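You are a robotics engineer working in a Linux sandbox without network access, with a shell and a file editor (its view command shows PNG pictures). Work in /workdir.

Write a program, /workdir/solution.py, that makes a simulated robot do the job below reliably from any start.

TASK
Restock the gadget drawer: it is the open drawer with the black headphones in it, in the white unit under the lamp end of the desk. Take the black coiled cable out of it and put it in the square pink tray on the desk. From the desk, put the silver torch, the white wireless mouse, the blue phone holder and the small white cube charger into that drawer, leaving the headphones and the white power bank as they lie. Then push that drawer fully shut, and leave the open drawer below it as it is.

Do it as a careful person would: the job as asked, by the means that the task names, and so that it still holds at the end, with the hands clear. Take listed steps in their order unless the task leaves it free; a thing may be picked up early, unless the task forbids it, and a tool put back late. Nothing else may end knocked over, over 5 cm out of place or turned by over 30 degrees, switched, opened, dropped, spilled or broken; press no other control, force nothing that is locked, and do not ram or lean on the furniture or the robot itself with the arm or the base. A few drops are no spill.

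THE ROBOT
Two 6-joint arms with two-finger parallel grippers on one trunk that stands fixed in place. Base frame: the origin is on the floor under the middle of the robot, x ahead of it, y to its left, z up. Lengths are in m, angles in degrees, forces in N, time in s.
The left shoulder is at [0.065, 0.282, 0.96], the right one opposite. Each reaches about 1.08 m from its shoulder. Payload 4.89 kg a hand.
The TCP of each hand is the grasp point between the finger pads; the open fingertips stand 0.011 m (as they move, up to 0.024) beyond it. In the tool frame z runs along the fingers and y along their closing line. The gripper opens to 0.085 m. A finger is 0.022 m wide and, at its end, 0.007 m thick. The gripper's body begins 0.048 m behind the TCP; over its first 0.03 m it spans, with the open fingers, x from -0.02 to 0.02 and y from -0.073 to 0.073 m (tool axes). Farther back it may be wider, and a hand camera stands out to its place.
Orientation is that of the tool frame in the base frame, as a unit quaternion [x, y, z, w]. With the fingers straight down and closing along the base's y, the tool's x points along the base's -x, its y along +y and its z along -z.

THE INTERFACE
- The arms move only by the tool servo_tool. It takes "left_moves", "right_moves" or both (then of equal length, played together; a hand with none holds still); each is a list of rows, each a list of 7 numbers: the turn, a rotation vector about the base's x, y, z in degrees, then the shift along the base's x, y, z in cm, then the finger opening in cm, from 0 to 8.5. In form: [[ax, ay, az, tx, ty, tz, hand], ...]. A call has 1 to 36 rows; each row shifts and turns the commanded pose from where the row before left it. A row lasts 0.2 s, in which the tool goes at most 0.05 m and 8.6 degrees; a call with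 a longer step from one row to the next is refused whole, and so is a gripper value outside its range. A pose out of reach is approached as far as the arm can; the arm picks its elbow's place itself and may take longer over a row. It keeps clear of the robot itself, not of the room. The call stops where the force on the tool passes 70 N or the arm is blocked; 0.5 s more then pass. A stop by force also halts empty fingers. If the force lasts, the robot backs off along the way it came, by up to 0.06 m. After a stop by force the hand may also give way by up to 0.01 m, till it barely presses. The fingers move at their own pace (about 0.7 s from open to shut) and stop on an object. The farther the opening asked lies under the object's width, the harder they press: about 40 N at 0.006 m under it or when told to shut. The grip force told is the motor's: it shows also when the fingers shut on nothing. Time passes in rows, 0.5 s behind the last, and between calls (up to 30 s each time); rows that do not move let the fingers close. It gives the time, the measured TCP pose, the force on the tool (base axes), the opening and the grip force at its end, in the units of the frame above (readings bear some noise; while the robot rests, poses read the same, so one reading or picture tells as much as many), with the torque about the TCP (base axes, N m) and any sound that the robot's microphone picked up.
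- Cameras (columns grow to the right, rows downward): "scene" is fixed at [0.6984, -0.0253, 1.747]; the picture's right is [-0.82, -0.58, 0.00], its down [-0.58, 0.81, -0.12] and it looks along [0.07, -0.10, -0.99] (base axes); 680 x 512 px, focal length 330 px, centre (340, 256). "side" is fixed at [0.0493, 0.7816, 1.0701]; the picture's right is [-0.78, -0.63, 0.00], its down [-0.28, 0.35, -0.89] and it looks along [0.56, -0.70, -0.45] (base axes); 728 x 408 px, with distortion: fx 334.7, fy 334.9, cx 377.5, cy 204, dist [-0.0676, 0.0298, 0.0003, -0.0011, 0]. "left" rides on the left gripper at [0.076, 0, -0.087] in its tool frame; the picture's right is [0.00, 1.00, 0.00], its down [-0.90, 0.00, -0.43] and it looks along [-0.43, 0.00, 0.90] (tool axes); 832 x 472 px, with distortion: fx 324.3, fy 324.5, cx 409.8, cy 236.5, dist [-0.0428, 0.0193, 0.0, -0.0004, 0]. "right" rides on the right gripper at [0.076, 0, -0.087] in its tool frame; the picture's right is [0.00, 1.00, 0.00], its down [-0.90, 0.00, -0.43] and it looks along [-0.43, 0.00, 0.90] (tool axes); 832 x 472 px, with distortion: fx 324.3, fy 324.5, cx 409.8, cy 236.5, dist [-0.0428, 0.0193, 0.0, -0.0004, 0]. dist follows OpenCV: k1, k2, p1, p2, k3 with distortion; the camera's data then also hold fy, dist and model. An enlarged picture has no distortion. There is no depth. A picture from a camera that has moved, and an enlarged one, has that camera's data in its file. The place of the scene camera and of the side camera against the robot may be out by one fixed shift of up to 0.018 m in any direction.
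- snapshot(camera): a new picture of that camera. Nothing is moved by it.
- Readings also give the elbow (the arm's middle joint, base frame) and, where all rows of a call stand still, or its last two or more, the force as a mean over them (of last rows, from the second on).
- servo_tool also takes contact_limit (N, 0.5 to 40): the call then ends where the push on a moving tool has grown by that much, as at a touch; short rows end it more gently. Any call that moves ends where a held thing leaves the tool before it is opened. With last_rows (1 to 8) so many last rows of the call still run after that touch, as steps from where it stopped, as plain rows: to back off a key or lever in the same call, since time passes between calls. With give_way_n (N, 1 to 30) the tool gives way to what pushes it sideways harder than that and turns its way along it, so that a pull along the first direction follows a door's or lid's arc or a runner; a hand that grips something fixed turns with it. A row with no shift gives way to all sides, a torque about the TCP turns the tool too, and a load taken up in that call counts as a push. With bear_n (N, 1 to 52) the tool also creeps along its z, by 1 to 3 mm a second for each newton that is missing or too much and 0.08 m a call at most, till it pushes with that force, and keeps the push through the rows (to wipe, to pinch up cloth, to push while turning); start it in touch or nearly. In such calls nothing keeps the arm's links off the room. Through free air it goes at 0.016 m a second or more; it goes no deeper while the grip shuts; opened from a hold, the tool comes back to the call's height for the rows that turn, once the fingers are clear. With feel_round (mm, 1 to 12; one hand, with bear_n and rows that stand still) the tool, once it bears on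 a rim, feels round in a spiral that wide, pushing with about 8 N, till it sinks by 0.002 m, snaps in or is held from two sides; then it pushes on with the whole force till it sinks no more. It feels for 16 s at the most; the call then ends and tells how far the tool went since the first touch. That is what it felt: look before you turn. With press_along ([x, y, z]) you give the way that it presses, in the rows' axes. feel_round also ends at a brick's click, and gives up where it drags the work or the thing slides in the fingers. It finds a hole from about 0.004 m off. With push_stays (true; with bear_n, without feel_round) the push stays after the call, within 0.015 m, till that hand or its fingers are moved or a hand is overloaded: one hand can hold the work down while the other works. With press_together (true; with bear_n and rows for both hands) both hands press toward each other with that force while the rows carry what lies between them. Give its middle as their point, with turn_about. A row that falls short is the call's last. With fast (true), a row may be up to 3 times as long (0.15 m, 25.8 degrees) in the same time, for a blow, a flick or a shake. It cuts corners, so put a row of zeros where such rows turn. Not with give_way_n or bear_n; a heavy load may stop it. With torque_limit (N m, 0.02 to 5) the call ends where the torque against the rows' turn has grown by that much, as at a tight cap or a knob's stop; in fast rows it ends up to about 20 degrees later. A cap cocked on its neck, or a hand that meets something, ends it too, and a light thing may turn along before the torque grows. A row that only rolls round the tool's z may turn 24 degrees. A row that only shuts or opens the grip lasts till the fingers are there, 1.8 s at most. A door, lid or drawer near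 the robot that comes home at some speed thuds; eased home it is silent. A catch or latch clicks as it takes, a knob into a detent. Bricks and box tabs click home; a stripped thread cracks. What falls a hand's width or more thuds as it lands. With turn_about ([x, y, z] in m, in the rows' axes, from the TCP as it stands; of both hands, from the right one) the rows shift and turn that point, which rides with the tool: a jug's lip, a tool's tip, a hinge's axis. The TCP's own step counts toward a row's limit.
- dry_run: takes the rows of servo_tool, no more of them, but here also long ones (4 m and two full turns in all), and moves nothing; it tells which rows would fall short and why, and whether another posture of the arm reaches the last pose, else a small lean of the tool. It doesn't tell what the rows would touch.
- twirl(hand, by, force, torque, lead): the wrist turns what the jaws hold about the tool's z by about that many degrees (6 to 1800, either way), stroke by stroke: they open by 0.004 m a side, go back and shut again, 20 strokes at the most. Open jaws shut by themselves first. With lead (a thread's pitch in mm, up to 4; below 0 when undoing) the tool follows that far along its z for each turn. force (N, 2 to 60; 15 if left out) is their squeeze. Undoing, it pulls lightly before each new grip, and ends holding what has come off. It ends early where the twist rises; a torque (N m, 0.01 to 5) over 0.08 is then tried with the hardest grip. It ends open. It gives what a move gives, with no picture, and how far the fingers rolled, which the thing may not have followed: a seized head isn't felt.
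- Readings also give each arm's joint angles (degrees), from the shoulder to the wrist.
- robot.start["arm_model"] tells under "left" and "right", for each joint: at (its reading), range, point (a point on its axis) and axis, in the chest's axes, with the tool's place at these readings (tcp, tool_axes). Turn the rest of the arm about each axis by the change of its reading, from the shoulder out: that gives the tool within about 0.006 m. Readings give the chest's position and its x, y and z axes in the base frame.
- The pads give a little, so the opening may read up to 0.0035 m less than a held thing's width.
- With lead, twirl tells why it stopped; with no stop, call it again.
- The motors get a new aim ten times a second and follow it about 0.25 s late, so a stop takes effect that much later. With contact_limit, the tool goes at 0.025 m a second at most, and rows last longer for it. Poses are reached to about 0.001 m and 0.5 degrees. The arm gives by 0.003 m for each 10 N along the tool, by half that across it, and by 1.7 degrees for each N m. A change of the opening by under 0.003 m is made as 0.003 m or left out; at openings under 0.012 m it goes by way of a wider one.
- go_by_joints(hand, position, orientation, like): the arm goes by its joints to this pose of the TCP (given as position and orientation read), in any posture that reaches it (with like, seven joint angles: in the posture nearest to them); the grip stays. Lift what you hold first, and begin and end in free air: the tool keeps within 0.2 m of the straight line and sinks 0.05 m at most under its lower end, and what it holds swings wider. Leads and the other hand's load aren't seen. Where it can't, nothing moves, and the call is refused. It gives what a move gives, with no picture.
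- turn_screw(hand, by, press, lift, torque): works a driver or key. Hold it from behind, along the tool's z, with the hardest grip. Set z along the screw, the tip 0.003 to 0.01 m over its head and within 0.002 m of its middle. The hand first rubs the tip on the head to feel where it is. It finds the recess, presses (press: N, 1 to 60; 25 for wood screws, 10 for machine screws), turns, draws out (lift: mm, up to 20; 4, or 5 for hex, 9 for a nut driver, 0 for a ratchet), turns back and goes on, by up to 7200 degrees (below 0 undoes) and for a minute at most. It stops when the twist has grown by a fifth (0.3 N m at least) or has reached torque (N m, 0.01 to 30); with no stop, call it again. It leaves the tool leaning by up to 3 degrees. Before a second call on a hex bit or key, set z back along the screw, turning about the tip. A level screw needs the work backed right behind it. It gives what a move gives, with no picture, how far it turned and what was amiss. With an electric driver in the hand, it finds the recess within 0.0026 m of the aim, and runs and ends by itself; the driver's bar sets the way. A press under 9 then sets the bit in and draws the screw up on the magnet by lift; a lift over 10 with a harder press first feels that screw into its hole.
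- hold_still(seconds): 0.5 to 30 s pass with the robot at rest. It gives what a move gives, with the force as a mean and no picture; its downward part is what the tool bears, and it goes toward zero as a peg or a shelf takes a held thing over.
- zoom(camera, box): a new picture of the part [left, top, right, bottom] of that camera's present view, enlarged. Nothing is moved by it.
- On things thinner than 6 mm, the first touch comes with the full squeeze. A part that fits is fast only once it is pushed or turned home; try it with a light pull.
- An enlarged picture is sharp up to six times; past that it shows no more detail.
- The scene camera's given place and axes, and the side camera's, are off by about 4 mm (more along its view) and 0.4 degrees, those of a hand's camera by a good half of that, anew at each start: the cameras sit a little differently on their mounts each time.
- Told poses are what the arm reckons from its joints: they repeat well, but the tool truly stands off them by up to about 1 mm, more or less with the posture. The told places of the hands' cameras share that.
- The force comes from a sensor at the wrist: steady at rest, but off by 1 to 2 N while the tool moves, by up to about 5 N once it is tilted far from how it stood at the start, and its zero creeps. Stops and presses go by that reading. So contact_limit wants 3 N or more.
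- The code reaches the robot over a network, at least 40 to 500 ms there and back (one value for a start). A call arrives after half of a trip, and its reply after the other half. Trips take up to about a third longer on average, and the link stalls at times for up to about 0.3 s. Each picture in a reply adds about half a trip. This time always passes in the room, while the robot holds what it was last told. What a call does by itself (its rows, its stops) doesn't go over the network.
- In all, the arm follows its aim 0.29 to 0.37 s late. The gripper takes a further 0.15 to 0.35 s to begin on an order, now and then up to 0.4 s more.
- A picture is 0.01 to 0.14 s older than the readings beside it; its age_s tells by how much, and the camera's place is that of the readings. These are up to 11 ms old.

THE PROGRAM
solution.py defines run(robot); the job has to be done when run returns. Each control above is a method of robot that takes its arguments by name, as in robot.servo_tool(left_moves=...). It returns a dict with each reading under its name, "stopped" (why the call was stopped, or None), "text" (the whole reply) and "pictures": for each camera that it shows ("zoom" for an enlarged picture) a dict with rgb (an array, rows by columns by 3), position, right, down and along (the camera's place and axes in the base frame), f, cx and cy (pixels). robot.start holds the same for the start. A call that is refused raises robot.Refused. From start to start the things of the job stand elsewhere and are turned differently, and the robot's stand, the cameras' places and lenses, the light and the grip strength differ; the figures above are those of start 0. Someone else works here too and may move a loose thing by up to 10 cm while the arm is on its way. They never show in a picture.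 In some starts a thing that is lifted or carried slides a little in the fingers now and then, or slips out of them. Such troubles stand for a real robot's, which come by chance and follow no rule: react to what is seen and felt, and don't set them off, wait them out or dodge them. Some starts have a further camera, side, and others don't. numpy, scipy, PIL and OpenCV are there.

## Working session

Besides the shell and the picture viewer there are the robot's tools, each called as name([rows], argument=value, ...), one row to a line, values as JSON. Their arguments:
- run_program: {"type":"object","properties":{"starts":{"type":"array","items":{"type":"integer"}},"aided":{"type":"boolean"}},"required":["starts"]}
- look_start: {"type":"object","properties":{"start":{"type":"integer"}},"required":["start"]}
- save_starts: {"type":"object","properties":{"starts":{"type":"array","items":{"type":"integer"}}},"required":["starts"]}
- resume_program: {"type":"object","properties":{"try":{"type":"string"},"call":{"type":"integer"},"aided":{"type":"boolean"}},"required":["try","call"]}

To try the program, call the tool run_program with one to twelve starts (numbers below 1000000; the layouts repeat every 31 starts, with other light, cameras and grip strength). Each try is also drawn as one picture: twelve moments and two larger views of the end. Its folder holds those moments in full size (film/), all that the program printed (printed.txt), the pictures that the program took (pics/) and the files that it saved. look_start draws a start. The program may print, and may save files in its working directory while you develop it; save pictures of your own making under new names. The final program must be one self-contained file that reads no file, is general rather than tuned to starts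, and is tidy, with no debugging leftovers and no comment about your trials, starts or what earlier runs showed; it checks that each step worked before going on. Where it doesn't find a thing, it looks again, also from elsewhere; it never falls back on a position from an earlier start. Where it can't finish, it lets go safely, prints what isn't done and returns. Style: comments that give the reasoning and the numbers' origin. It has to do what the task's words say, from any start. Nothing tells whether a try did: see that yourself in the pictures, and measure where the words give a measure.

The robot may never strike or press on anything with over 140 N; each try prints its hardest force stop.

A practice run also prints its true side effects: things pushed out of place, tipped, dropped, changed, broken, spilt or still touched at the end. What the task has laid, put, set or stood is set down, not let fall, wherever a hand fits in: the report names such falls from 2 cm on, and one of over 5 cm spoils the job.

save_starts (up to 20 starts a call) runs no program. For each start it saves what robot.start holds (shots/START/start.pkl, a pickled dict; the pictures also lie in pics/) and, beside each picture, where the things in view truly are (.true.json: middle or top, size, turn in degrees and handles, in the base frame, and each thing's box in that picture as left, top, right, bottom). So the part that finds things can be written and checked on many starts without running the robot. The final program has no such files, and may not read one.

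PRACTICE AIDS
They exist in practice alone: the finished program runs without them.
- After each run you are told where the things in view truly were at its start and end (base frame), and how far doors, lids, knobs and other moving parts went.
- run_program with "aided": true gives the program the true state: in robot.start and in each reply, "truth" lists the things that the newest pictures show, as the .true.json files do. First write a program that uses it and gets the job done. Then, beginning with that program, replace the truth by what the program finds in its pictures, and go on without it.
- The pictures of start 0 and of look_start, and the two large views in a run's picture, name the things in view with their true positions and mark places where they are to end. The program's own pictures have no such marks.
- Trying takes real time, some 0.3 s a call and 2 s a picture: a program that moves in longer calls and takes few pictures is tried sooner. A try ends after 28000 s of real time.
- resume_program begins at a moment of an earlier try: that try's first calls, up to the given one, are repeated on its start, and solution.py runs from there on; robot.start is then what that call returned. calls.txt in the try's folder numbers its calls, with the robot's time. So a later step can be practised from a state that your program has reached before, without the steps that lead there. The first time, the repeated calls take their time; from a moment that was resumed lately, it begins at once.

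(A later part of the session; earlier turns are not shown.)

```bash
cd /workdir; cat dev/p4_job.py
```

```text
# ----------------------------------------------------------------------------------------------
# The job
# ----------------------------------------------------------------------------------------------
TOUCH = 4.0                   # N: over the 1 to 2 N that the wrist sensor is off by in motion
ATTEMPTS = 10                 # for each thing; a relay, a slip or a moved thing each use up one
LOOK_Z = 1.02                 # the fingertips then pass over the bottle, the tallest thing
CARRYING = 0.028              # a row's step with a load: 0.14 m/s, so that nothing swings
FEELING = 0.004               # and where a touch is expected: 0.02 m/s, so that it stops in time
PUSH_Z = 0.385                # the fingertips then meet the drawer's front under its grip notch
SHUT = 0.008                  # a smaller gap is within what the desk's edge may be misjudged by
SQUEEZE = 0.013               # asked under a thing's width: twice what gives the full grip force


class Job:
    def __init__(self, robot):
        self.link = Link(robot)
        self.left, self.right = self.arms = Arm("left", self.link), Arm("right", self.link)
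        self.room = Room()
        self.eyes = Eyes(self.link, self.room)
        self.failed_grasps = []
        self.carried = set()
        self.drawer_shut = False

    # Moving ---------------------------------------------------------------------------------
    def travel(self, arm, goal, held=None):
        path = route(arm, self.room, self.room.heights(), arm.stance, goal, held, arm.can_follow)
        if path is None:
            raise Stuck(f"the {arm.name} hand has no clear way")
        self.move(arm, path[1:], held, CARRYING if held else STRIDE)

    def move(self, arm, path, held=None, step=STRIDE):
        done = arm.follow(path, step)
        self.check_grip(arm, held)
        if not done:
            raise Stuck(f"the {arm.name} hand was stopped on its way")

    def check_grip(self, arm, held):
        if held and not arm.grips():
            raise Stuck(f"the {THINGS[held.name].title} slipped out of the fingers")

    def park(self, arm):
        """Up beside its own shoulder, out of the other arm's way and of everything else."""
        goal = np.array([0.45, 1.3 * arm.shoulder[1], 1.0, 0, 0, 0])
        if np.linalg.norm(arm.stance[:3] - goal[:3]) > 0.01:
            self.travel(arm, goal)

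    def make_room_for(self, arm):
        self.park(self.right if arm is self.left else self.left)

    # Looking --------------------------------------------------------------------------------
    def views_from(self, arm, stances):
        """Pictures from those of the stances that the hand can get to."""
        self.make_room_for(arm)
        arm.opening = WIDE_OPEN
        views = []
        for stance in stances:
            try:
                self.travel(arm, arm.within_reach(stance))
            except Stuck:
                continue
            views.append(self.eyes.look(arm))
        return views

    def find_furniture(self):
        """From high over where the robot faces, so no knowledge of the room is needed."""
        views = []
        for x, y, pitch in [(0.6, 0.25, -22), (0.68, 0.25, 0), (0.62, 0.1, -10), (0.62, 0.4, -10)]:
            self.move(self.left, [np.array([x, y, LOOK_Z, 0, pitch, 0])])
            views.append(self.eyes.look(self.left))
            if len(views) > 1 and self.eyes.find_furniture(views):
                return
        raise Stuck("the desk and its open drawer were not found")

    def over_desk(self, x, y, pitch):
        return np.r_[to_world(self.room.desk, [x, y]), LOOK_Z, self.room.desk[3], pitch, 0]

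    def at_drawer(self, x, z, pitch, y=0.0):
        return np.r_[to_world(self.room.drawer, [x, y]), z, self.room.drawer[3], pitch, 0]

    def survey_desk(self, names, turn=0):
        """Six overlapping pictures, at a slant: from straight above, the desk glares.

        Each further turn of a search looks from other places.
        """
        ahead, pitch = [(0.05, 15), (0.12, 5), (-0.02, 25)][turn]
        views = []
        for arm, places in ((self.left, (0.05, -0.17, -0.38)), (self.right, (-0.3, -0.55, -0.77))):
            views += self.views_from(arm, [self.over_desk(ahead, y, pitch) for y in places])
        if views:
            self.follow_leads(self.eyes.survey_desk(views, names))
            self.eyes.mark_clutter(views)

    def survey_drawer(self, names, turn=0):
        """One picture that holds all of the drawer, and a nearer one of its front half."""
        side = (0, 0.06, -0.06)[turn]
        views = self.views_from(self.left, [self.at_drawer(0.24, 0.72, -22, side),
                                            self.at_drawer(0.22, 0.55, -15, side)])
        if views:
            self.follow_leads(self.eyes.survey_drawer(views, names))

    def follow_leads(self, leads):
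        """What lies far off or behind the tray is hard to make out, so a close look decides."""
        for name, lead in leads:
            arm, stance = lookout(self.arms, lead, self.room.heights())
            if arm and name not in self.room.poses:
                for view in self.views_from(arm, [stance]):
                    self.eyes.inspect(name, view, lead)

    def search(self, name, near=None):
        """Looks for a thing thrice over. One that was carried may have fallen on either side."""
        surveys = [self.survey_desk, self.survey_drawer]
        if name not in self.carried:
            surveys = [surveys[name == CABLE]]
        elif near is not None and to_local(self.room.desk, near)[0] < 0:
            surveys.reverse()
        for turn in range(3):
            for survey in surveys:
                if name not in self.room.poses:
                    survey({name}, turn)
            if name in self.room.poses:
                return
            self.eyes.misses.append(name)
        raise Lost(f"the {THINGS[name].title} was not found")

    # Taking and laying ----------------------------------------------------------------------
    def targets(self, arm, name, world):
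        """Only the left arm reaches into the drawer; the right one lays things where it can."""
        if arm is self.left:
            return home_poses(name, self.room, world)
        return relay_poses(name, self.room, world, self.right, self.left)

    def plan(self, name, clutter=True):
        """The arm and the grasp with which the thing can be taken, carried and laid."""
        world, pose = self.room.heights(name, clutter), self.room.poses[name]
        options = []
        # A relay is one more chance to drop the thing, and a second relay seldom gains anything.
        for arm, extra in ((self.left, 0.0), (self.right, 5.0 + 15 * (name in self.room.set_down))):
            if not options or options[0][0] > extra:
                options += [(cost + extra + 4 * self.failures_like(grasp), arm, grasp, target)
                            for cost, grasp, target
                            in transfers(arm, name, pose, self.targets(arm, name, world), world)]
                options.sort(key=lambda option: option[0])
        for _, arm, grasp, target in options:
            if route(arm, self.room, world, raised(grasp.stance, 0.05),
                     raised(grasp.stances_for(target), ABOVE), grasp):
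                return arm, grasp
        if clutter:
            # Most clutter is flatter than it is taken to be, and the fingers come down by touch.
            return self.plan(name, clutter=False)
        raise Stuck(f"neither arm can take the {THINGS[name].title} where it lies")

    def failures_like(self, grasp):
        """A grasp is noted as failed before it is tried, and struck off when it has worked."""
        return sum(np.linalg.norm(stance[:3] - grasp.stance[:3]) < 0.012
                   and abs(wrap(stance - grasp.stance)[3:]).sum() < 20
                   for stance in self.failed_grasps)

    def approach(self, name):
        """Brings a hand just over the thing, planning anew as long as it is seen elsewhere."""
        arm, grasp = self.plan(name)
        for _ in range(5):
            self.failed_grasps.append(grasp.stance)
            self.make_room_for(arm)
            arm.opening = WIDE_OPEN
            self.travel(arm, backed(grasp.stance, HOVER))
            self.look_again(arm, name)
            self.failed_grasps.pop()
            came, (arm, grasp) = arm, self.plan(name)
            change = abs(arm.unwound(backed(grasp.stance, HOVER)) - came.stance)
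            if arm is came and change[:3].max() < 0.04 and change[3:].max() < 20:
                # A last look from just over it shows whether it has been moved meanwhile.
                arm.opening = grasp.opening
                self.move(arm, [backed(grasp.stance, THINGS[name].height + 0.02)], step=0.03)
                if self.eyes.still_there(name, self.eyes.look(arm)):
                    return arm, grasp
                self.move(arm, [backed(grasp.stance, HOVER)])
        raise Stuck(f"the {THINGS[name].title} is not seen twice in one place")

    def look_again(self, arm, name):
        self.eyes.update(name, self.eyes.look(arm))
        if name not in self.room.poses:
            raise Stuck(f"the {THINGS[name].title} is not where it was")

    def take(self, name):
        arm, grasp = self.approach(name)
        self.failed_grasps.append(grasp.stance)
        arm.follow([grasp.stance], FEELING, contact_limit=TOUCH)
        if np.linalg.norm(arm.stance[:3] - grasp.stance[:3]) > 0.005:
            raise Stuck(f"the fingers met something on their way to the {THINGS[name].title}")
        arm.set_opening(grasp.width - SQUEEZE)
        # The pads give by up to 3.5 mm, and a thing gripped a little askew is a little wider.
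        if not -0.006 < arm.reading("gripper_width") - grasp.width < 0.005:
            self.eyes.forget(name, mistaken=not arm.grips())
            raise Stuck(f"the fingers did not close on the {THINGS[name].title} as they should")
        self.failed_grasps.pop()
        self.carried.add(name)
        grasp.stance = arm.stance
        self.eyes.forget(name)
        clear = lifted(arm, grasp, self.room.heights())
        self.move(arm, [clear, raised(clear, 0.024)], grasp, step=0.015)
        return arm, grasp

    def lay(self, arm, held):
        """Sets the held thing down by touch; where it meets something too high, tries beside."""
        blocked, heights, looked = [], [], False
        for _ in range(8):
            world = self.room.heights()
            poses, cost = self.targets(arm, held.name, world)
            for pose in blocked:
                distance = np.linalg.norm(poses[:, :2] - pose[:2], axis=1)
                cost = cost + 6 * (distance < (0.005 if held.name == CABLE else 0.025))
            turn = abs(wrap(held.stances_for(poses)[:, 3] - arm.stance[3]))
            cost = placings(arm, held, (poses, cost + looked * np.minimum(turn / 30, 1.5)), world)
            if not np.isfinite(cost).any():
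                break
            target = poses[cost.argmin()]
            stance = held.stances_for(target)
            above = raised(stance, ABOVE)
            change = abs(arm.unwound(above) - arm.stance)
            if not looked or change[:3].max() > 0.04 or change[3:].max() > 20:
                self.travel(arm, above, held)
                self.eyes.update_held(held, arm.stance, self.eyes.look(arm))
                looked = True
                continue
            self.move(arm, [above, raised(stance, 0.04)], held, step=0.02)
            arm.follow([raised(stance, -0.006)], FEELING, contact_limit=TOUCH)
            self.check_grip(arm, held)
            # An early touch is an obstacle, or the thing has slid down in the fingers. It has slid
            # if no obstacle is that low, or if it touched equally early in another place.
            early = arm.stance[2] - stance[2]
            as_before = any(abs(early - other) < 0.002 for other in heights)
            if early < (0.022 if as_before else 0.013):
                self.release(arm, held, target)
                return
            blocked.append(target)
            heights.append(early)
            looked = False
        raise Stuck(f"no free place was found for the {THINGS[held.name].title}")

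    def release(self, arm, held, target):
        """Opens, rises straight out of the thing, and looks whether it lies where it should."""
        stance = arm.stance
        arm.set_opening(arm.reading("gripper_width") + RELEASE)
        self.room.poses[held.name] = target
        self.room.set_down.add(held.name)
        self.move(arm, [raised(stance, 0.05)], step=0.015)
        self.move(arm, [backed(raised(stance, 0.05), HOVER - 0.04)])
        self.eyes.confirm(held.name, self.eyes.look(arm))

    def let_go(self):
        """Leaves both hands empty and clear; what one still holds is set down under it."""
        for arm in self.arms:
            if arm.grips():
                floor = DESK_Z if to_local(self.room.desk, arm.stance)[0] > 0 else DRAWER_Z
                arm.follow([raised(arm.stance, floor + 0.02 - arm.stance[2])], FEELING,
                           contact_limit=TOUCH)
                arm.set_opening(arm.reading("gripper_width") + RELEASE)
            height = arm.stance[2] - (DESK_Z if arm.stance[2] > DESK_Z else DRAWER_Z)
            if height < 0.1:
                arm.follow([raised(arm.stance, 0.11 - height)], 0.02)

    def is_placed(self, name):
        return self.room.is_home(name) and name in self.room.set_down

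    def bring(self, name):
        """Sets a thing down in its place. One that has merely fallen there is taken up again."""
        near, troubles = None, []
        for _ in range(ATTEMPTS):
            arm = None
            try:
                self.search(name, near)
                if name == CABLE:
                    self.search(TRAY)
                if self.is_placed(name):
                    return
                near = self.room.poses[name]
                arm, held = self.take(name)
                self.lay(arm, held)
            except Stuck as trouble:
                print(f"Trouble: {trouble}")
                troubles.append(str(trouble))
                near = near if arm is None else arm.stance
                self.let_go()
                if isinstance(trouble, Lost) or troubles.count(str(trouble)) > 3:
                    return
                self.eyes.forget(name)

    # Shutting the drawer --------------------------------------------------------------------
    def get_before_drawer(self, arm):
        """Brings the shut fingers down between the robot and the drawer's front.

        The wrist has to stay off the robot's own plate, so the hand comes down leaning back.
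        """
        at, world = self.at_drawer, self.room.heights()
        for gap, y, pitch in itertools.product((0.05, 0.04, 0.03), (0, -0.13, -0.19),
                                               (-15, -30, -40)):
            path = [arm.stance, at(0.08, 0.49, pitch, y), at(-gap, 0.47, pitch, y),
                    at(-gap, 0.41, pitch, y), at(-gap - 0.005, PUSH_Z, pitch / 2, y),
                    at(-gap, PUSH_Z, 0)]
            if arm.room(world, sampled(path, 0.004), 0.0)[1].min() > 0.006 and arm.can_follow(path):
                self.move(arm, path[1:], step=0.03)
                return
        raise Stuck("the hand cannot get in front of the drawer")

    def shut_drawer(self):
        arm, at = self.left, self.at_drawer
        shut = to_local(self.room.drawer, self.room.desk)[0] + OVERHANG      # where its face ends
        self.make_room_for(arm)
        arm.opening = 0.0
        self.travel(arm, at(min(0.15, shut - 0.17), 0.53, -15))
        self.get_before_drawer(arm)
        # The side of the fingers pushes until the wrist nears the desk; then the hand leans and
        # their tips do. These stand so far ahead of the TCP:
        side, tips = 0.011, 0.025
        tips_z = PUSH_Z - 0.025
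        self.move(arm, [at(0.0, PUSH_Z, 0)], step=FEELING)
        self.move(arm, [at(shut - 0.15 - side, PUSH_Z, 0)], step=0.01)
        self.move(arm, [at(shut - 0.20, PUSH_Z, 0), at(shut - 0.20, tips_z, 45)], step=0.02)
        self.move(arm, [at(shut - 0.165, tips_z, 45)], step=0.005)
        # Eased home at 6 mm/s, and pressed harder, up to the 40 N that a drawer may take, only if
        # it is felt or seen to stop short of the unit's face.
        for push in (15, 30, 40):
            self.move(arm, [at(shut - tips - 0.03, tips_z, 45)], step=0.01)
            arm.follow([at(shut - tips + 0.02, tips_z, 45)], 0.0012, contact_limit=push)
            felt = shut - tips - to_local(self.room.drawer, arm.stance)[0]
            self.move(arm, [at(shut - 0.16, 0.40, 45), at(shut - 0.19, 0.56, 0)], step=0.03)
            self.drawer_shut = max(felt, self.eyes.drawer_gap(self.eyes.look(arm))) < SHUT
            if self.drawer_shut:
                return
            self.move(arm, [at(shut - 0.16, 0.40, 45)], step=0.03)

    # All of it ------------------------------------------------------------------------------
    def work(self):
        room = self.room
        self.find_furniture()
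        for turn in range(2):
            for survey, names in ((self.survey_desk, {TRAY, MUG, BOTTLE, *GADGETS}),
                                  (self.survey_drawer, {CABLE, HEADPHONES, POWER_BANK})):
                if names - set(room.poses):
                    survey(names - set(room.poses), turn)
        self.bring(CABLE)
        if not self.is_placed(CABLE):
            raise Stuck("the cable has to be in the tray before the drawer is filled")
        for name in GADGETS:
            self.bring(name)
        # A thing that was in the way may be gone by now, and one laid down may have been moved.
        if room.is_home(CABLE):
            y = to_local(room.desk, room.poses[TRAY])[1]
            for view in self.views_from(self.left, [self.over_desk(0.05, y, 15)]):
                self.eyes.confirm(CABLE, view)
        for name in (CABLE, *GADGETS):
            self.bring(name)
        if all(room.is_home(name) for name in (CABLE, *GADGETS)):
            self.shut_drawer()

    def withdraw(self):
        if self.room.desk is not None:
            self.let_go()
            for arm in self.arms:
                self.park(arm)

    def undone(self):
        steps = []
        for name in (CABLE, *GADGETS):
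            title, place = THINGS[name].title, "pink tray" if name == CABLE else "drawer"
            if not self.room.is_home(name):
                steps.append(f"the {title} is not in the {place}")
            elif not self.is_placed(name):
                steps.append(f"the {title} fell into the {place} and was not laid anew")
        return steps + ["the drawer is not shut"] * (not self.drawer_shut)


def run(robot):
    job = Job(robot)
    for step in (job.work, job.withdraw):
        try:
            step()
        except (Stuck, robot.Refused) as trouble:
            print(f"Giving up: {trouble}")
    undone = job.undone()
    print("Not done: " + "; ".join(undone) if undone else "The drawer is restocked and shut.")
```

```bash
cd /workdir; cat dev/p2c.py; cat dev/aid.py dev/build.py
```

```text
# ----------------------------------------------------------------------------------------------
# Finding things
# ----------------------------------------------------------------------------------------------
STEP = 0.004                  # of the rough search; the soft maps forgive half of it
MOVED = 0.12                  # how far round its last place a thing is sought: 10 cm and a margin
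SURE = 0.12                   # likeness over the least that it takes to see a thing in a new place
LEAD = 0.45                   # share of the least likeness that, from afar, is worth a closer look
FURNITURE_LEAST = 0.3         # the likeness asked of the drawer's walls and of the desk's edge
DRAWER_SIZE = 0.25            # how far the lines that show the drawer reach from its origin
# The plainest things come first: what they explain is not taken for a white thing later.
ON_DESK = (TRAY, MUG, BOTTLE, HOLDER, MOUSE, CABLE, TORCH, CHARGER)
IN_DRAWER = (HEADPHONES, POWER_BANK, CABLE, HOLDER, MOUSE, TORCH, CHARGER)
NOT_BARE = ("dark", "gaudy", "rose", "blue", "green", "busy")     # maps that the desk is low in


def size_of(name):
    return np.linalg.norm(THINGS[name].outline, axis=1).max()


def sheets_round(views, pose, reach, soft=False):
    """Sheets of the surface round a pose, from those views that are near enough to count."""
    distances = [np.linalg.norm(view.position - pose[:3]) for view in views]
    return [Sheet(view, pose[2], pose[:2] - reach, pose[:2] + reach, soft)
            for view, distance in zip(views, distances) if distance < 1.6 * min(distances)]


def places_within(frame, ranges, centre=(0, 0), reach=np.inf):
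    """The places of a rough search in the ranges of a frame, or only those near a centre."""
    low, high = np.transpose(ranges)
    centre = np.clip(centre, low, high)
    bounds = zip(np.maximum(low, centre - reach), np.minimum(high, centre + reach))
    return to_world(frame, grid(*(np.arange(first, last, STEP) for first, last in bounds)))


def fit_near(name, views, pose):
    """The fit of a thing nearest to a pose, and its likeness."""
    reach = size_of(name) + 0.05 + min(THINGS[name].height, 0.1)
    return refined(LOOKS[name].parts, sheets_round(views, pose, reach), pose, size_of(name))


def apart(name, pose, other):
    """The farthest that a point of the thing lies from where it would in the other pose."""
    turn = np.radians(wrap(pose[3] - other[3], LOOKS[name].period))
    return np.linalg.norm(pose[:3] - other[:3]) + abs(turn) * size_of(name)


class Eyes:
    """Takes pictures, and keeps the room up to date with them."""

    def __init__(self, link, room):
        self.link, self.room = link, room
        self.cameras = {}
        self.misses = []          # names of things that were sought in vain
        self.mistakes = []        # (name, pose) where a thing turned out not to be

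    def look(self, arm):
        picture = self.link.robot.snapshot(camera=arm.name)["pictures"][arm.name]
        camera = self.cameras.setdefault(arm.name, Camera(picture))
        opening = arm.reading("gripper_width")
        if opening > WIDE_OPEN - 0.002:
            camera.calibrate(picture)
        return View(camera, picture, opening)

    # The furniture --------------------------------------------------------------------------
    def find_furniture(self, views):
        """Seeks an open drawer anywhere in the left arm's reach, then the desk's edge behind it."""
        area = WALL_Z, (0.05, -0.3), (0.9, 0.8)
        poses = grid(np.arange(0.15, 0.6, 0.005), np.arange(-0.05, 0.55, 0.005), [DRAWER_Z],
                     np.arange(-12, 12.1, 1.5))
        sheets = [Sheet(view, *area, soft=True) for view in views]
        rough = rough_fits(DRAWER_LOOKS, sheets, poses, DRAWER_SIZE, most=12)
        sheets = [Sheet(view, *area) for view in views]
        drawer, rating = max((refined(DRAWER_LOOKS, sheets, pose, DRAWER_SIZE) for pose in rough),
                             key=lambda fit: fit[1])
        # The drawer's runners are 0.42 long. The desk's edge is read to its right, over the floor.
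        poses = np.array([np.r_[to_world(drawer, [x, 0]), DESK_Z, drawer[3]]
                          for x in np.arange(0.2, 0.5, 0.001)])
        sheets = sheets_round(views, poses[len(poses) // 2] - [0, 0.4, 0, 0], 0.35)
        ratings = likeness(DESK_LOOKS, sheets, poses)
        if min(rating, ratings.max()) < FURNITURE_LEAST:
            return False
        self.room.drawer, self.room.desk = drawer, poses[ratings.argmax()]
        return True

    def drawer_gap(self, view):
        """How far the lower edge of the drawer's front is seen to stand out from the unit."""
        gaps = np.arange(-0.02, 0.3, 0.001)
        poses = np.array([np.r_[to_world(self.room.desk, [OVERHANG - gap, 0]), self.room.drawer[2:]]
                          for gap in gaps])
        sheets = sheets_round([view], poses[150], DRAWER_SIZE)
        return gaps[likeness(FRONT_FOOT_LOOKS, sheets, poses).argmax()]

    # One thing ------------------------------------------------------------------------------
    def doubt(self, name):
        """Rates poses down that reach into other things, proved wrong, or are far from the last.

        The first alone rules a pose out; the others only decide between fits that are about equal.
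        """
        last = self.room.poses.get(name)
        world = self.room.heights(name, clutter=False)
        outline = along_outline(THINGS[name].outline, 0.02)
        points = np.vstack([0.85 * outline, 0.4 * outline[::2]])

        def rate(poses):
            under = world.height[world.cells(to_world(poses[:, None], points))]
            total = 0.6 * (abs(under - poses[:, 2:3]) > 0.006).mean(1)
            if last is not None:
                total += 0.08 * (np.linalg.norm(poses[:, :3] - last[:3], axis=1) > 0.025)
            for thing, pose in self.mistakes:
                if thing == name:
                    total += 0.15 * (np.linalg.norm(poses[:, :3] - pose[:3], axis=1) < 0.02)
            return total

        return rate

    def find(self, name, views, sheets, places):
        """The likeliest poses of a thing at any of the places, with their likeness, best first."""
        looks, size, z = LOOKS[name], size_of(name), sheets[0].z
        colour, side, least = looks.hint
        promise = 0
        for sheet in sheets:
            zoom = sheet.altitude / (sheet.altitude - THINGS[name].height / 2)
            hint = sheet.mean_near(colour, side, (as_complex(places) - sheet.nadir) * zoom)
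            promise += sheet.vote(as_complex(places)) * (hint - least)
        places = places[promise > 0]
        if not len(places):
            return [(None, 0.0)]
        # From one turn to the next the thing's ends go 9 mm, about two steps of the search.
        count = 1 + int(np.radians(looks.period) * size / 0.009)
        poses = np.empty((len(places), count, 4), np.float32)
        poses[..., :2], poses[..., 2] = places[:, None], z
        poses[..., 3] = np.linspace(0, looks.period, count, endpoint=False)
        doubt, fits = self.doubt(name), []
        for rough in rough_fits(looks.parts, sheets, poses.reshape(-1, 4), size, looks.period,
                                doubt=doubt):
            rough[2] = z if name == TRAY else self.room.floor_at(rough)
            pose, rating = fit_near(name, views, rough)
            fits.append((pose, rating - doubt(pose[None])[0]))
        return sorted(fits, key=lambda fit: -fit[1])

    def find_near(self, name, view, pose):
        frame, *ranges = self.room.surface(pose[2])
        places = places_within(frame, ranges, to_local(frame, pose), MOVED)
        sheets = sheets_round([view], np.r_[pose[:2], frame[2]], MOVED + 0.13, soft=True)
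        return self.find(name, [view], sheets, places)[0]

    def fit_at(self, name, view, pose):
        """The fit nearest to a pose, its likeness, and the share of the thing that is in sight."""
        outline = at_height(to_world(pose, THINGS[name].outline), pose[2] + THINGS[name].height / 2)
        in_sight = cv2.remap(view.unhidden, view.project(outline[None]), None, cv2.INTER_NEAREST)
        return (*fit_near(name, [view], pose), in_sight.mean())

    def least(self, name):
        """The likeness asked of a thing. Each time that it is missed, a little less will do."""
        return LOOKS[name].least - 0.04 * min(self.misses.count(name), 3)

    def note(self, name, pose, rating, margin=0.0):
        """Believes a fit if it is good enough, and says whether it was."""
        good = rating >= self.least(name) + margin
        if good:
            self.room.poses[name] = pose
        return good

    def forget(self, name, mistaken=False):
        pose = self.room.poses.pop(name, None)
        self.room.set_down.discard(name)
        if mistaken and pose is not None:
            self.mistakes.append((name, pose))

    def update(self, name, view):
        """Finds a thing anew in a close picture. It may have been moved since the last one."""
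        if not self.note(name, *self.find_near(name, view, self.room.poses[name])):
            self.forget(name)
        self.refresh(view, name)

    def inspect(self, name, view, lead):
        """Decides from a close picture whether a lead is the thing."""
        if not self.note(name, *self.find_near(name, view, lead), SURE):
            self.mistakes.append((name, lead))

    def still_there(self, name, view):
        """For a picture from just over the thing, in which the fingers hide some of it."""
        pose, rating, _ = self.fit_at(name, view, self.room.poses[name])
        return rating > 0.8 * self.least(name) and apart(name, pose, self.room.poses[name]) < 0.01

    def confirm(self, name, view):
        """Looks at a thing that was set down.

        The torch and the charger can vanish in the glare of the white floor. They were felt to
        touch down, so they count as lying there unless they are seen elsewhere.
        """
        self.refresh(view, name)
        pose = self.room.poses[name]
        fit, rating = fit_near(name, [view], pose)
        other, better = self.find_near(name, view, pose)
        if better > max(rating, self.least(name)) + SURE:
            fit, rating = other, better
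        if not self.note(name, fit, rating) and name not in (TORCH, CHARGER):
            self.forget(name)

    def update_held(self, held, stance, view):
        """The cable turns a little in the fingers, and has little room to spare in the tray."""
        pose = held.pose_at(stance)
        if held.name == CABLE:
            # It can only turn about the pinch; without that limit one plug passes for the other.
            play = np.arange(-2, 3) * 0.001
            slips = grid(play, play, [0], np.arange(-18, 19), [0], [0])
            poses = held.pose_at(stance + slips)
            ratings = likeness(LOOKS[CABLE].parts, sheets_round([view], pose, 0.13), poses)
            held.pose, held.stance = poses[np.argmax(ratings - 0.0003 * slips[:, 3] ** 2)], stance
        view.hide(held.name, pose)
        self.refresh(view)

    # All things -----------------------------------------------------------------------------
    def refresh(self, view, skip=None):
        """Notes which of the things close under the camera have clearly been moved."""
        for name, pose in list(self.room.poses.items()):
            offset = view.position - pose[:3]
            if name in (skip, MUG, BOTTLE) or not np.hypot(*offset[:2]) / 1.2 < offset[2] < 0.45:
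                continue
            fit, rating, in_sight = self.fit_at(name, view, pose)
            if in_sight < 0.6:
                continue
            if rating < LOOKS[name].least + SURE:
                other, better = self.find_near(name, view, pose)
                if better > rating + 2 * SURE:
                    fit, rating = other, better
            # A slanted or partial view is less exact than the one that placed the thing.
            if apart(name, fit, pose) > max(0.012 if in_sight > 0.9 else 0.03, size_of(name) / 5):
                self.note(name, fit, rating, SURE)

    def survey(self, views, names, z):
        """Seeks things all over a surface. Returns leads to those that are not surely seen."""
        frame, *ranges = self.room.surface(z)
        places = places_within(frame, ranges)
        sheets = [Sheet(view, z, places.min(0) - 0.08, places.max(0) + 0.14, soft=True)
                  for view in views]
        leads = []
        for name in names:
            fits = self.find(name, views, sheets, places)
            if name in BYSTANDERS:
                self.note(name, *fits[0])
            elif not self.note(name, *fits[0], SURE):
                poses = [pose for pose, rating in fits if rating > LEAD * LOOKS[name].least]
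                leads += [(name, pose) for k, pose in enumerate(poses)
                          if all(np.linalg.norm((pose - other)[:2]) > 0.06 for other in poses[:k])]
        return leads

    def survey_drawer(self, views, names):
        """These views are nearer than the first ones, so they also place the drawer better."""
        room = self.room
        sheet = Sheet(views[0], WALL_Z, room.drawer[:2] - 0.25, room.drawer[:2] + 0.35)
        drawer, rating = refined(DRAWER_LOOKS, [sheet], room.drawer, DRAWER_SIZE)
        if rating > FURNITURE_LEAST + 0.1:
            room.drawer = drawer
        return self.survey(views, [name for name in IN_DRAWER if name in names], DRAWER_Z)

    def survey_desk(self, views, names):
        return self.survey(views, [name for name in ON_DESK if name in names], DESK_Z)

    def mark_clutter(self, views):
        """Notes whatever else is on the desk, up to a hand's width beyond the arms' reach."""
        cells = HeightMap.ORIGIN + HeightMap.CELL * np.indices(HeightMap.SHAPE).transpose(1, 2, 0)
        x, y = np.moveaxis(to_local(self.room.desk, cells), -1, 0)
        chosen = (x > 0.012) & (x < 0.45) & (y > -1.0) & (y < 0.175)
        cells = cells[chosen]
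        places = as_complex(cells)
        votes = marks = 1e-6
        for view in views:
            sheet = Sheet(view, DESK_Z, cells.min(0) - 0.03, cells.max(0) + 0.03)
            covered = np.zeros_like(sheet.seen)
            for name, pose in self.room.poses.items():
                if pose[2] >= DESK_Z:
                    sheet.cover(covered, to_world(pose, THINGS[name].outline), THINGS[name].height)
            free = np.float32(1) - cv2.dilate(covered, np.ones((15, 15)))
            odd = np.max([sheet.maps[name] for name in NOT_BARE], 0)
            sheet.keep("free", free)
            sheet.keep("odd", free * (odd - np.float32(sheet.ZERO)) / sheet.ONE)
            lifted = (places - sheet.nadir) * sheet.altitude / (sheet.altitude - 0.008)
            votes += sheet.vote(places) * sheet.mean_near("free", 0.003, lifted)
            marks += sheet.vote(places) * sheet.mean_near("odd", 0.003, lifted)
        mask = np.zeros(HeightMap.SHAPE, np.uint8)
        mask[chosen] = marks > 0.6 * votes + 1e-5
        # Closing fills a white pen between its edges; opening drops the mere outline of a flat mat.
        for operation, width in ((cv2.MORPH_CLOSE, 11), (cv2.MORPH_OPEN, 7)):
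            disc = cv2.getStructuringElement(cv2.MORPH_ELLIPSE, (width, width))
            mask = cv2.morphologyEx(mask, operation, disc)
        self.room.clutter = mask > 0


# ============================ dev only: logging and truth ============================
import pickle as _pk, sys as _sys
_print = print; _trace_file = open('trace.txt', 'w'); _servo_file = open('servo.txt', 'w')
def print(*a):
    _print(*a, file=_trace_file, flush=True)
    t = ' '.join(map(str, a))
    if not t.startswith(('[', ' ', 'drawer')): _print(t)
np.set_printoptions(suppress=True, linewidth=200, precision=4)
_N = {CABLE:'coiled cable',TORCH:'torch',MOUSE:'white wireless mouse',HOLDER:'blue phone holder',CHARGER:'small white charger',TRAY:'pink tray',MUG:'mug',BOTTLE:'water bottle',HEADPHONES:'headphones',POWER_BANK:'power bank'}
def _things(reply):
    t = reply.get('truth')
    if t is None: return {}
    t = t['things'] if isinstance(t, dict) else t
    return {x['name']: x for x in t if 'centre' in x}
def _pose(T, name):
    t = T.get(_N[name])
    if t is None: return None
    yaw = t['yaw'] + {TRAY: 90, POWER_BANK: 90, HEADPHONES: 90}.get(name, 0)
    z = t['foot_top_z'][0]
    for s in (DRAWER_Z, DESK_Z, DESK_Z + TRAY_FLOOR):
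        if abs(z - s) < 0.0021: z = s
    return np.array([*t['centre'][:2], z, yaw], float)

class _Robot:
    """counts calls, keeps the last snapshot's truth"""
    def __init__(s, robot):
        s._r, s.start, s.Refused, s.n, s.last = robot, robot.start, robot.Refused, 0, None
    def __getattr__(s, k):
        f = getattr(s._r, k)
        def call(**a):
            s.n += 1
            r = f(**a); s.last = r
            if k == 'servo_tool':
                h = 'left' if 'left_moves' in a else 'right'
                _print(s.n, r['clock'], h, r[h+'_position'], 'F', r[h+'_force'], 'w', r[h+'_gripper_width'], r[h+'_gripper_force'], 'ask', round(a[h+'_moves'][-1][6], 1), 'rows', len(a[h+'_moves']), (r['stopped'] or '')[:70], file=_servo_file, flush=True)
            if k == 'servo_tool' and (r['stopped'] and 'as much as was asked' not in r['stopped'] or 'heard' in r['text'] or 'out of reach' in r['text']):
                h = 'left' if 'left_moves' in a else 'right'
                print(f'   [{s.n}] t={r["clock"]} {h} at', r[h+'_position'], 'F', r[h+'_force'], 'w', r[h+'_gripper_width'], '|', str(r['stopped'])[:95], [l for l in r['text'].split('\n') if 'heard' in l or 'out of reach' in l])
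            if k == 'dry_run' and 'fall short' in r['text']: print(f'   [{s.n}] dry:', r['text'][:200].replace('\n', ' '))
            return r
        return call

_LOG = []
_look0 = Eyes.look
def _look(self, arm):
    view = _look0(self, arm); held = _sys._getframe(1).f_locals.get('held') if _sys._getframe(1).f_code.co_name == 'lay' else None
    rb = self.link.robot
    view.T = _things(rb.last)
    f = _sys._getframe(1); chain = []
    while f and len(chain) < 3:
        chain.append(f.f_code.co_name); f = f.f_back
    names = [v for v in (_sys._getframe(1).f_locals.get('name'), getattr(_sys._getframe(1).f_locals.get('held'), 'name', None)) if v]
    _LOG.append(dict(n=rb.n, arm=arm.name, chain=chain, name=names[0] if names else None, truth=view.T, stance=arm.stance, width=arm.reading('gripper_width'),
        held=None if held is None else dict(name=held.name, pose=held.pose.copy(), stance=held.stance.copy(), width=held.width),
        state={k: v for k, v in self.link.state.items() if k not in ('pictures', 'truth', 'text', 'arm_model')},
        poses={k: v.copy() for k, v in self.room.poses.items()}, drawer=self.room.drawer, desk=self.room.desk))
    return view
Eyes.look = _look

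def _trace(cls, name, show=lambda r: ''):
    f = getattr(cls, name)
    def g(self, *a, **k):
        r = f(self, *a, **k)
        print(f'[{self.link.robot.n}] t={self.link.state["clock"]} {name}', *[x for x in a if isinstance(x, str)], show(r))
        return r
    setattr(cls, name, g)
_g = lambda r: f'{r[0].name} stance {r[1].stance[:3].round(3)} {r[1].stance[3:].round()} open {r[1].opening:.3f} w {r[1].width} cost {r[1].cost:.1f} gripw {r[0].reading("gripper_width")}'
_trace(Job, 'take', _g); _trace(Job, 'shut_drawer')


_note0 = Eyes.note
def _note(self, name, pose, rating, margin=0.0):
    if _AID and margin and _sys._getframe(1).f_code.co_name == 'survey': margin = 9
    ok = _note0(self, name, pose, rating, margin)
    T = {}
    for l in _LOG[-6:]: T.update(l['truth'])
    p = _pose(T, name)
    print('      note', _sys._getframe(1).f_code.co_name, name, None if pose is None else pose.round(3), f'{rating:.2f}', 'ok' if ok else 'REJECTED',
          *([] if p is None or pose is None else ['err', np.r_[(pose - p)[:3] * 1000, wrap(pose[3] - p[3], LOOKS[name].period)].round(1)]))
    return ok
Eyes.note = _note
_trace(Eyes, 'still_there', str); _trace(Eyes, 'drawer_gap', str); _trace(Eyes, 'find_furniture', str)
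_rel0 = Job.release
def _rel(self, arm, held, target):
    print('      release', held.name, target.round(3), 'early', round(arm.stance[2] - held.stances_for(target)[2], 4))
    return _rel0(self, arm, held, target)
Job.release = _rel

_run0 = run
def run(robot):
    try:
        _run0(_Robot(robot))
    finally:
        _pk.dump(_LOG, open('log.pkl', 'wb'))
import sys
mode=sys.argv[1]
s=''.join(open(f'/workdir/dev/{p}.py').read() for p in ('p1_core','p2a','p2b','p2c','p3_plan','p4_job'))
if mode!='final': s+=f'\n_AID={mode=="aid"}\n'+open('/workdir/dev/aid.py').read()
compile(s,'solution.py','exec')
open(sys.argv[2] if sys.argv[2:] else '/workdir/solution.py','w').write(s)
print(mode,len(s.split('\n')),'lines')
```

```bash
cd /workdir; ls runs/022_start82; cat runs/022_start82/trace.txt | cut -c1-220 | tail -90; cat runs/022_start82/printed.txt
```

```text
calls.txt
film
film.png
log.pkl
pics
printed.txt
servo.txt
solution.py
trace.txt
[4] t=3.7 find_furniture True
      note survey tray [ 0.823 -0.07   0.734  0.289] 0.69 ok err [-2.  -0.5  0.   0.3]
      note survey mug [ 0.983  0.233  0.734 -5.968] 0.59 ok err [-17. -17.   0.   0.]
      note survey bottle [0.937 0.356 0.734 1.432] 0.94 ok err [-3.  -4.5  0.   0.4]
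      note survey holder [  0.726   0.096   0.734 -13.36 ] 0.81 ok err [ 0.5 -0.5  0.  -0.4]
      note survey mouse [  0.738  -0.221   0.734 278.467] 0.75 ok err [0.5 0.  0.  0.5]
      note survey torch [  0.865  -0.53    0.734 327.816] 0.58 ok err [0.  0.  0.  0.8]
      note survey charger [  0.824   0.094   0.734 330.754] 0.69 ok err [ 1.  -0.5  0.  -0.2]
      note survey headphones [0.651 0.249 0.287 0.231] 0.56 ok err [ 1.  -1.   0.   0.2]
      note survey power bank [0.42  0.17  0.287 2.945] 0.75 ok err [ 0.  -0.5  0.  -0.1]
      note survey cable [  0.482   0.295   0.287 125.309] 0.83 ok err [0.  0.  0.  0.3]
      note update cable [  0.482   0.296   0.287 125.721] 0.76 ok err [0.  0.5 0.  0.7]
[39] t=68.9 still_there cable True
[42] t=75.4 take cable left stance [0.507 0.307 0.313] [-24.   0.   0.] open 0.037 w 0.013 cost 0.7 gripw 0.0137
      release cable [  0.827  -0.068   0.738 216.289] early 0.0004
      note confirm cable [  0.827  -0.069   0.738 216.7  ] 0.62 ok err [-0.5 -2.   0.   0.7]
      note update torch [  0.865  -0.531   0.734 327.816] 0.89 ok err [ 0.  -1.   0.   0.8]
[59] t=108.3 still_there torch True
[62] t=116.5 take torch right stance [ 0.865 -0.531  0.759] [-32.   0.  -0.] open 0.054 w 0.03 cost 0.0 gripw 0.0296
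      release torch [0.797 0.04  0.734 0.   ] early 0.0
      note confirm torch [ 0.798  0.04   0.734 -0.33 ] 0.92 ok err [ 0.5 -0.5  0.   0.7]
      note update torch [  0.797   0.039   0.734 359.414] 0.90 ok err [ 0.  -1.   0.   0.4]
[78] t=148.9 still_there torch False
      note update torch [ 0.823  0.024  0.734 -0.404] 0.81 ok err [-0.5 -0.5  0.   0.6]
[84] t=155.3 still_there torch True
Trouble: the fingers met something on their way to the silver torch
      note survey torch [ 0.824  0.024  0.734 -0.404] 0.64 ok err [-0.5 -0.5  0.   0.6]
      note update torch [  0.823   0.025   0.734 360.074] 0.85 ok err [-1.  -0.5  0.   1.1]
[113] t=207.2 still_there torch True
Trouble: the fingers met something on their way to the silver torch
      note survey torch [ 0.823  0.024  0.734 -0.33 ] 0.66 ok err [-0.5 -0.5  0.   0.7]
      note update torch [ 0.823  0.025  0.734 -0.66 ] 0.87 ok err [-1.   0.   0.   0.3]
Trouble: neither arm can take the silver torch where it lies
      note survey torch [  0.824   0.024   0.734 359.744] 0.65 ok err [-0.5 -0.5  0.   0.7]
      note update torch [  0.823   0.024   0.734 359.414] 0.81 ok err [-1.  -0.5  0.   0.4]
      note update torch [ 0.824  0.025  0.734 -0.66 ] 0.85 ok err [-0.5  0.   0.   0.3]
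Trouble: neither arm can take the silver torch where it lies
      note survey torch [  0.823   0.024   0.734 359.744] 0.64 ok err [-0.5 -0.5  0.   0.7]
      note update torch [ 0.824  0.025  0.734 -0.99 ] 0.86 ok err [-0.5  0.   0.   0. ]
Trouble: neither arm can take the silver torch where it lies
      note survey torch [ 0.823  0.024  0.734 -0.404] 0.63 ok err [-0.5 -0.5  0.   0.6]
      note update torch [ 0.824  0.025  0.734 -0.99 ] 0.87 ok err [-0.5  0.   0.   0. ]
Trouble: neither arm can take the silver torch where it lies
      note update mouse [  0.738  -0.221   0.734 277.885] 0.74 ok err [-0.   0.   0.  -0.1]
[223] t=417.2 still_there mouse True
[226] t=424.8 take mouse left stance [ 0.737 -0.216  0.758] [-82.  14.  -0.] open 0.084 w 0.06 cost 0.3 gripw 0.0608
      release mouse [0.528 0.25  0.287 0.   ] early -0.0002
      note confirm mouse [0.53  0.25  0.287 0.515] 0.76 ok err [ 0.5 -0.5  0.  -0.5]
      note update holder [  0.726   0.096   0.734 -12.431] 0.82 ok err [ 0.5 -1.   0.   0.6]
[241] t=455.0 still_there holder True
[244] t=461.9 take holder left stance [0.723 0.097 0.76 ] [-12.  14.   0.] open 0.070 w 0.046 cost 0.3 gripw 0.0464
      release holder [  0.414   0.256   0.287 270.   ] early -0.0003
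      note confirm holder [  0.415   0.256   0.287 270.   ] 0.82 ok err [0. 0. 0. 0.]
      note update charger [  0.824   0.095   0.734 330.754] 0.87 ok err [ 0.5  0.   0.  -0.2]
[259] t=492.2 still_there charger True
[262] t=499.3 take charger left stance [0.829 0.092 0.76 ] [-29.   7.  -0.] open 0.052 w 0.028 cost 0.1 gripw 0.0279
      release charger [ 0.462  0.304  0.287 90.   ] early 0.0
      note confirm charger [ 0.463  0.305  0.287 91.081] 0.65 ok err [-0.   0.   0.   0.1]
      note confirm cable [  0.826  -0.07    0.738 217.111] 0.68 ok err [-1.  -1.   0.   1.1]
Trouble: neither arm can take the silver torch where it lies
      note survey torch [ 0.824  0.024  0.734 -0.33 ] 0.65 ok err [-0.5 -0.5  0.   0.7]
Trouble: neither arm can take the silver torch where it lies
      note survey torch [  0.823   0.024   0.734 359.744] 0.66 ok err [-0.5 -0.5  0.   0.7]
      note update torch [ 0.824  0.025  0.734 -0.33 ] 0.84 ok err [0.  0.  0.  0.7]
Trouble: neither arm can take the silver torch where it lies
      note survey torch [  0.823   0.024   0.734 359.744] 0.64 ok err [-0.5 -0.5  0.   0.7]
      note update torch [  0.824   0.025   0.734 359.414] 0.87 ok err [ 0.  -0.5  0.   0.4]
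Trouble: neither arm can take the silver torch where it lies
Not done: the silver torch is not in the drawer; the drawer is not shut
Trouble: the fingers met something on their way to the silver torch
Trouble: the fingers met something on their way to the silver torch
Trouble: neither arm can take the silver torch where it lies
Trouble: neither arm can take the silver torch where it lies
Trouble: neither arm can take the silver torch where it lies
Trouble: neither arm can take the silver torch where it lies
Trouble: neither arm can take the silver torch where it lies
Trouble: neither arm can take the silver torch where it lies
Trouble: neither arm can take the silver torch where it lies
Trouble: neither arm can take the silver torch where it lies
Not done: the silver torch is not in the drawer; the drawer is not shut
```

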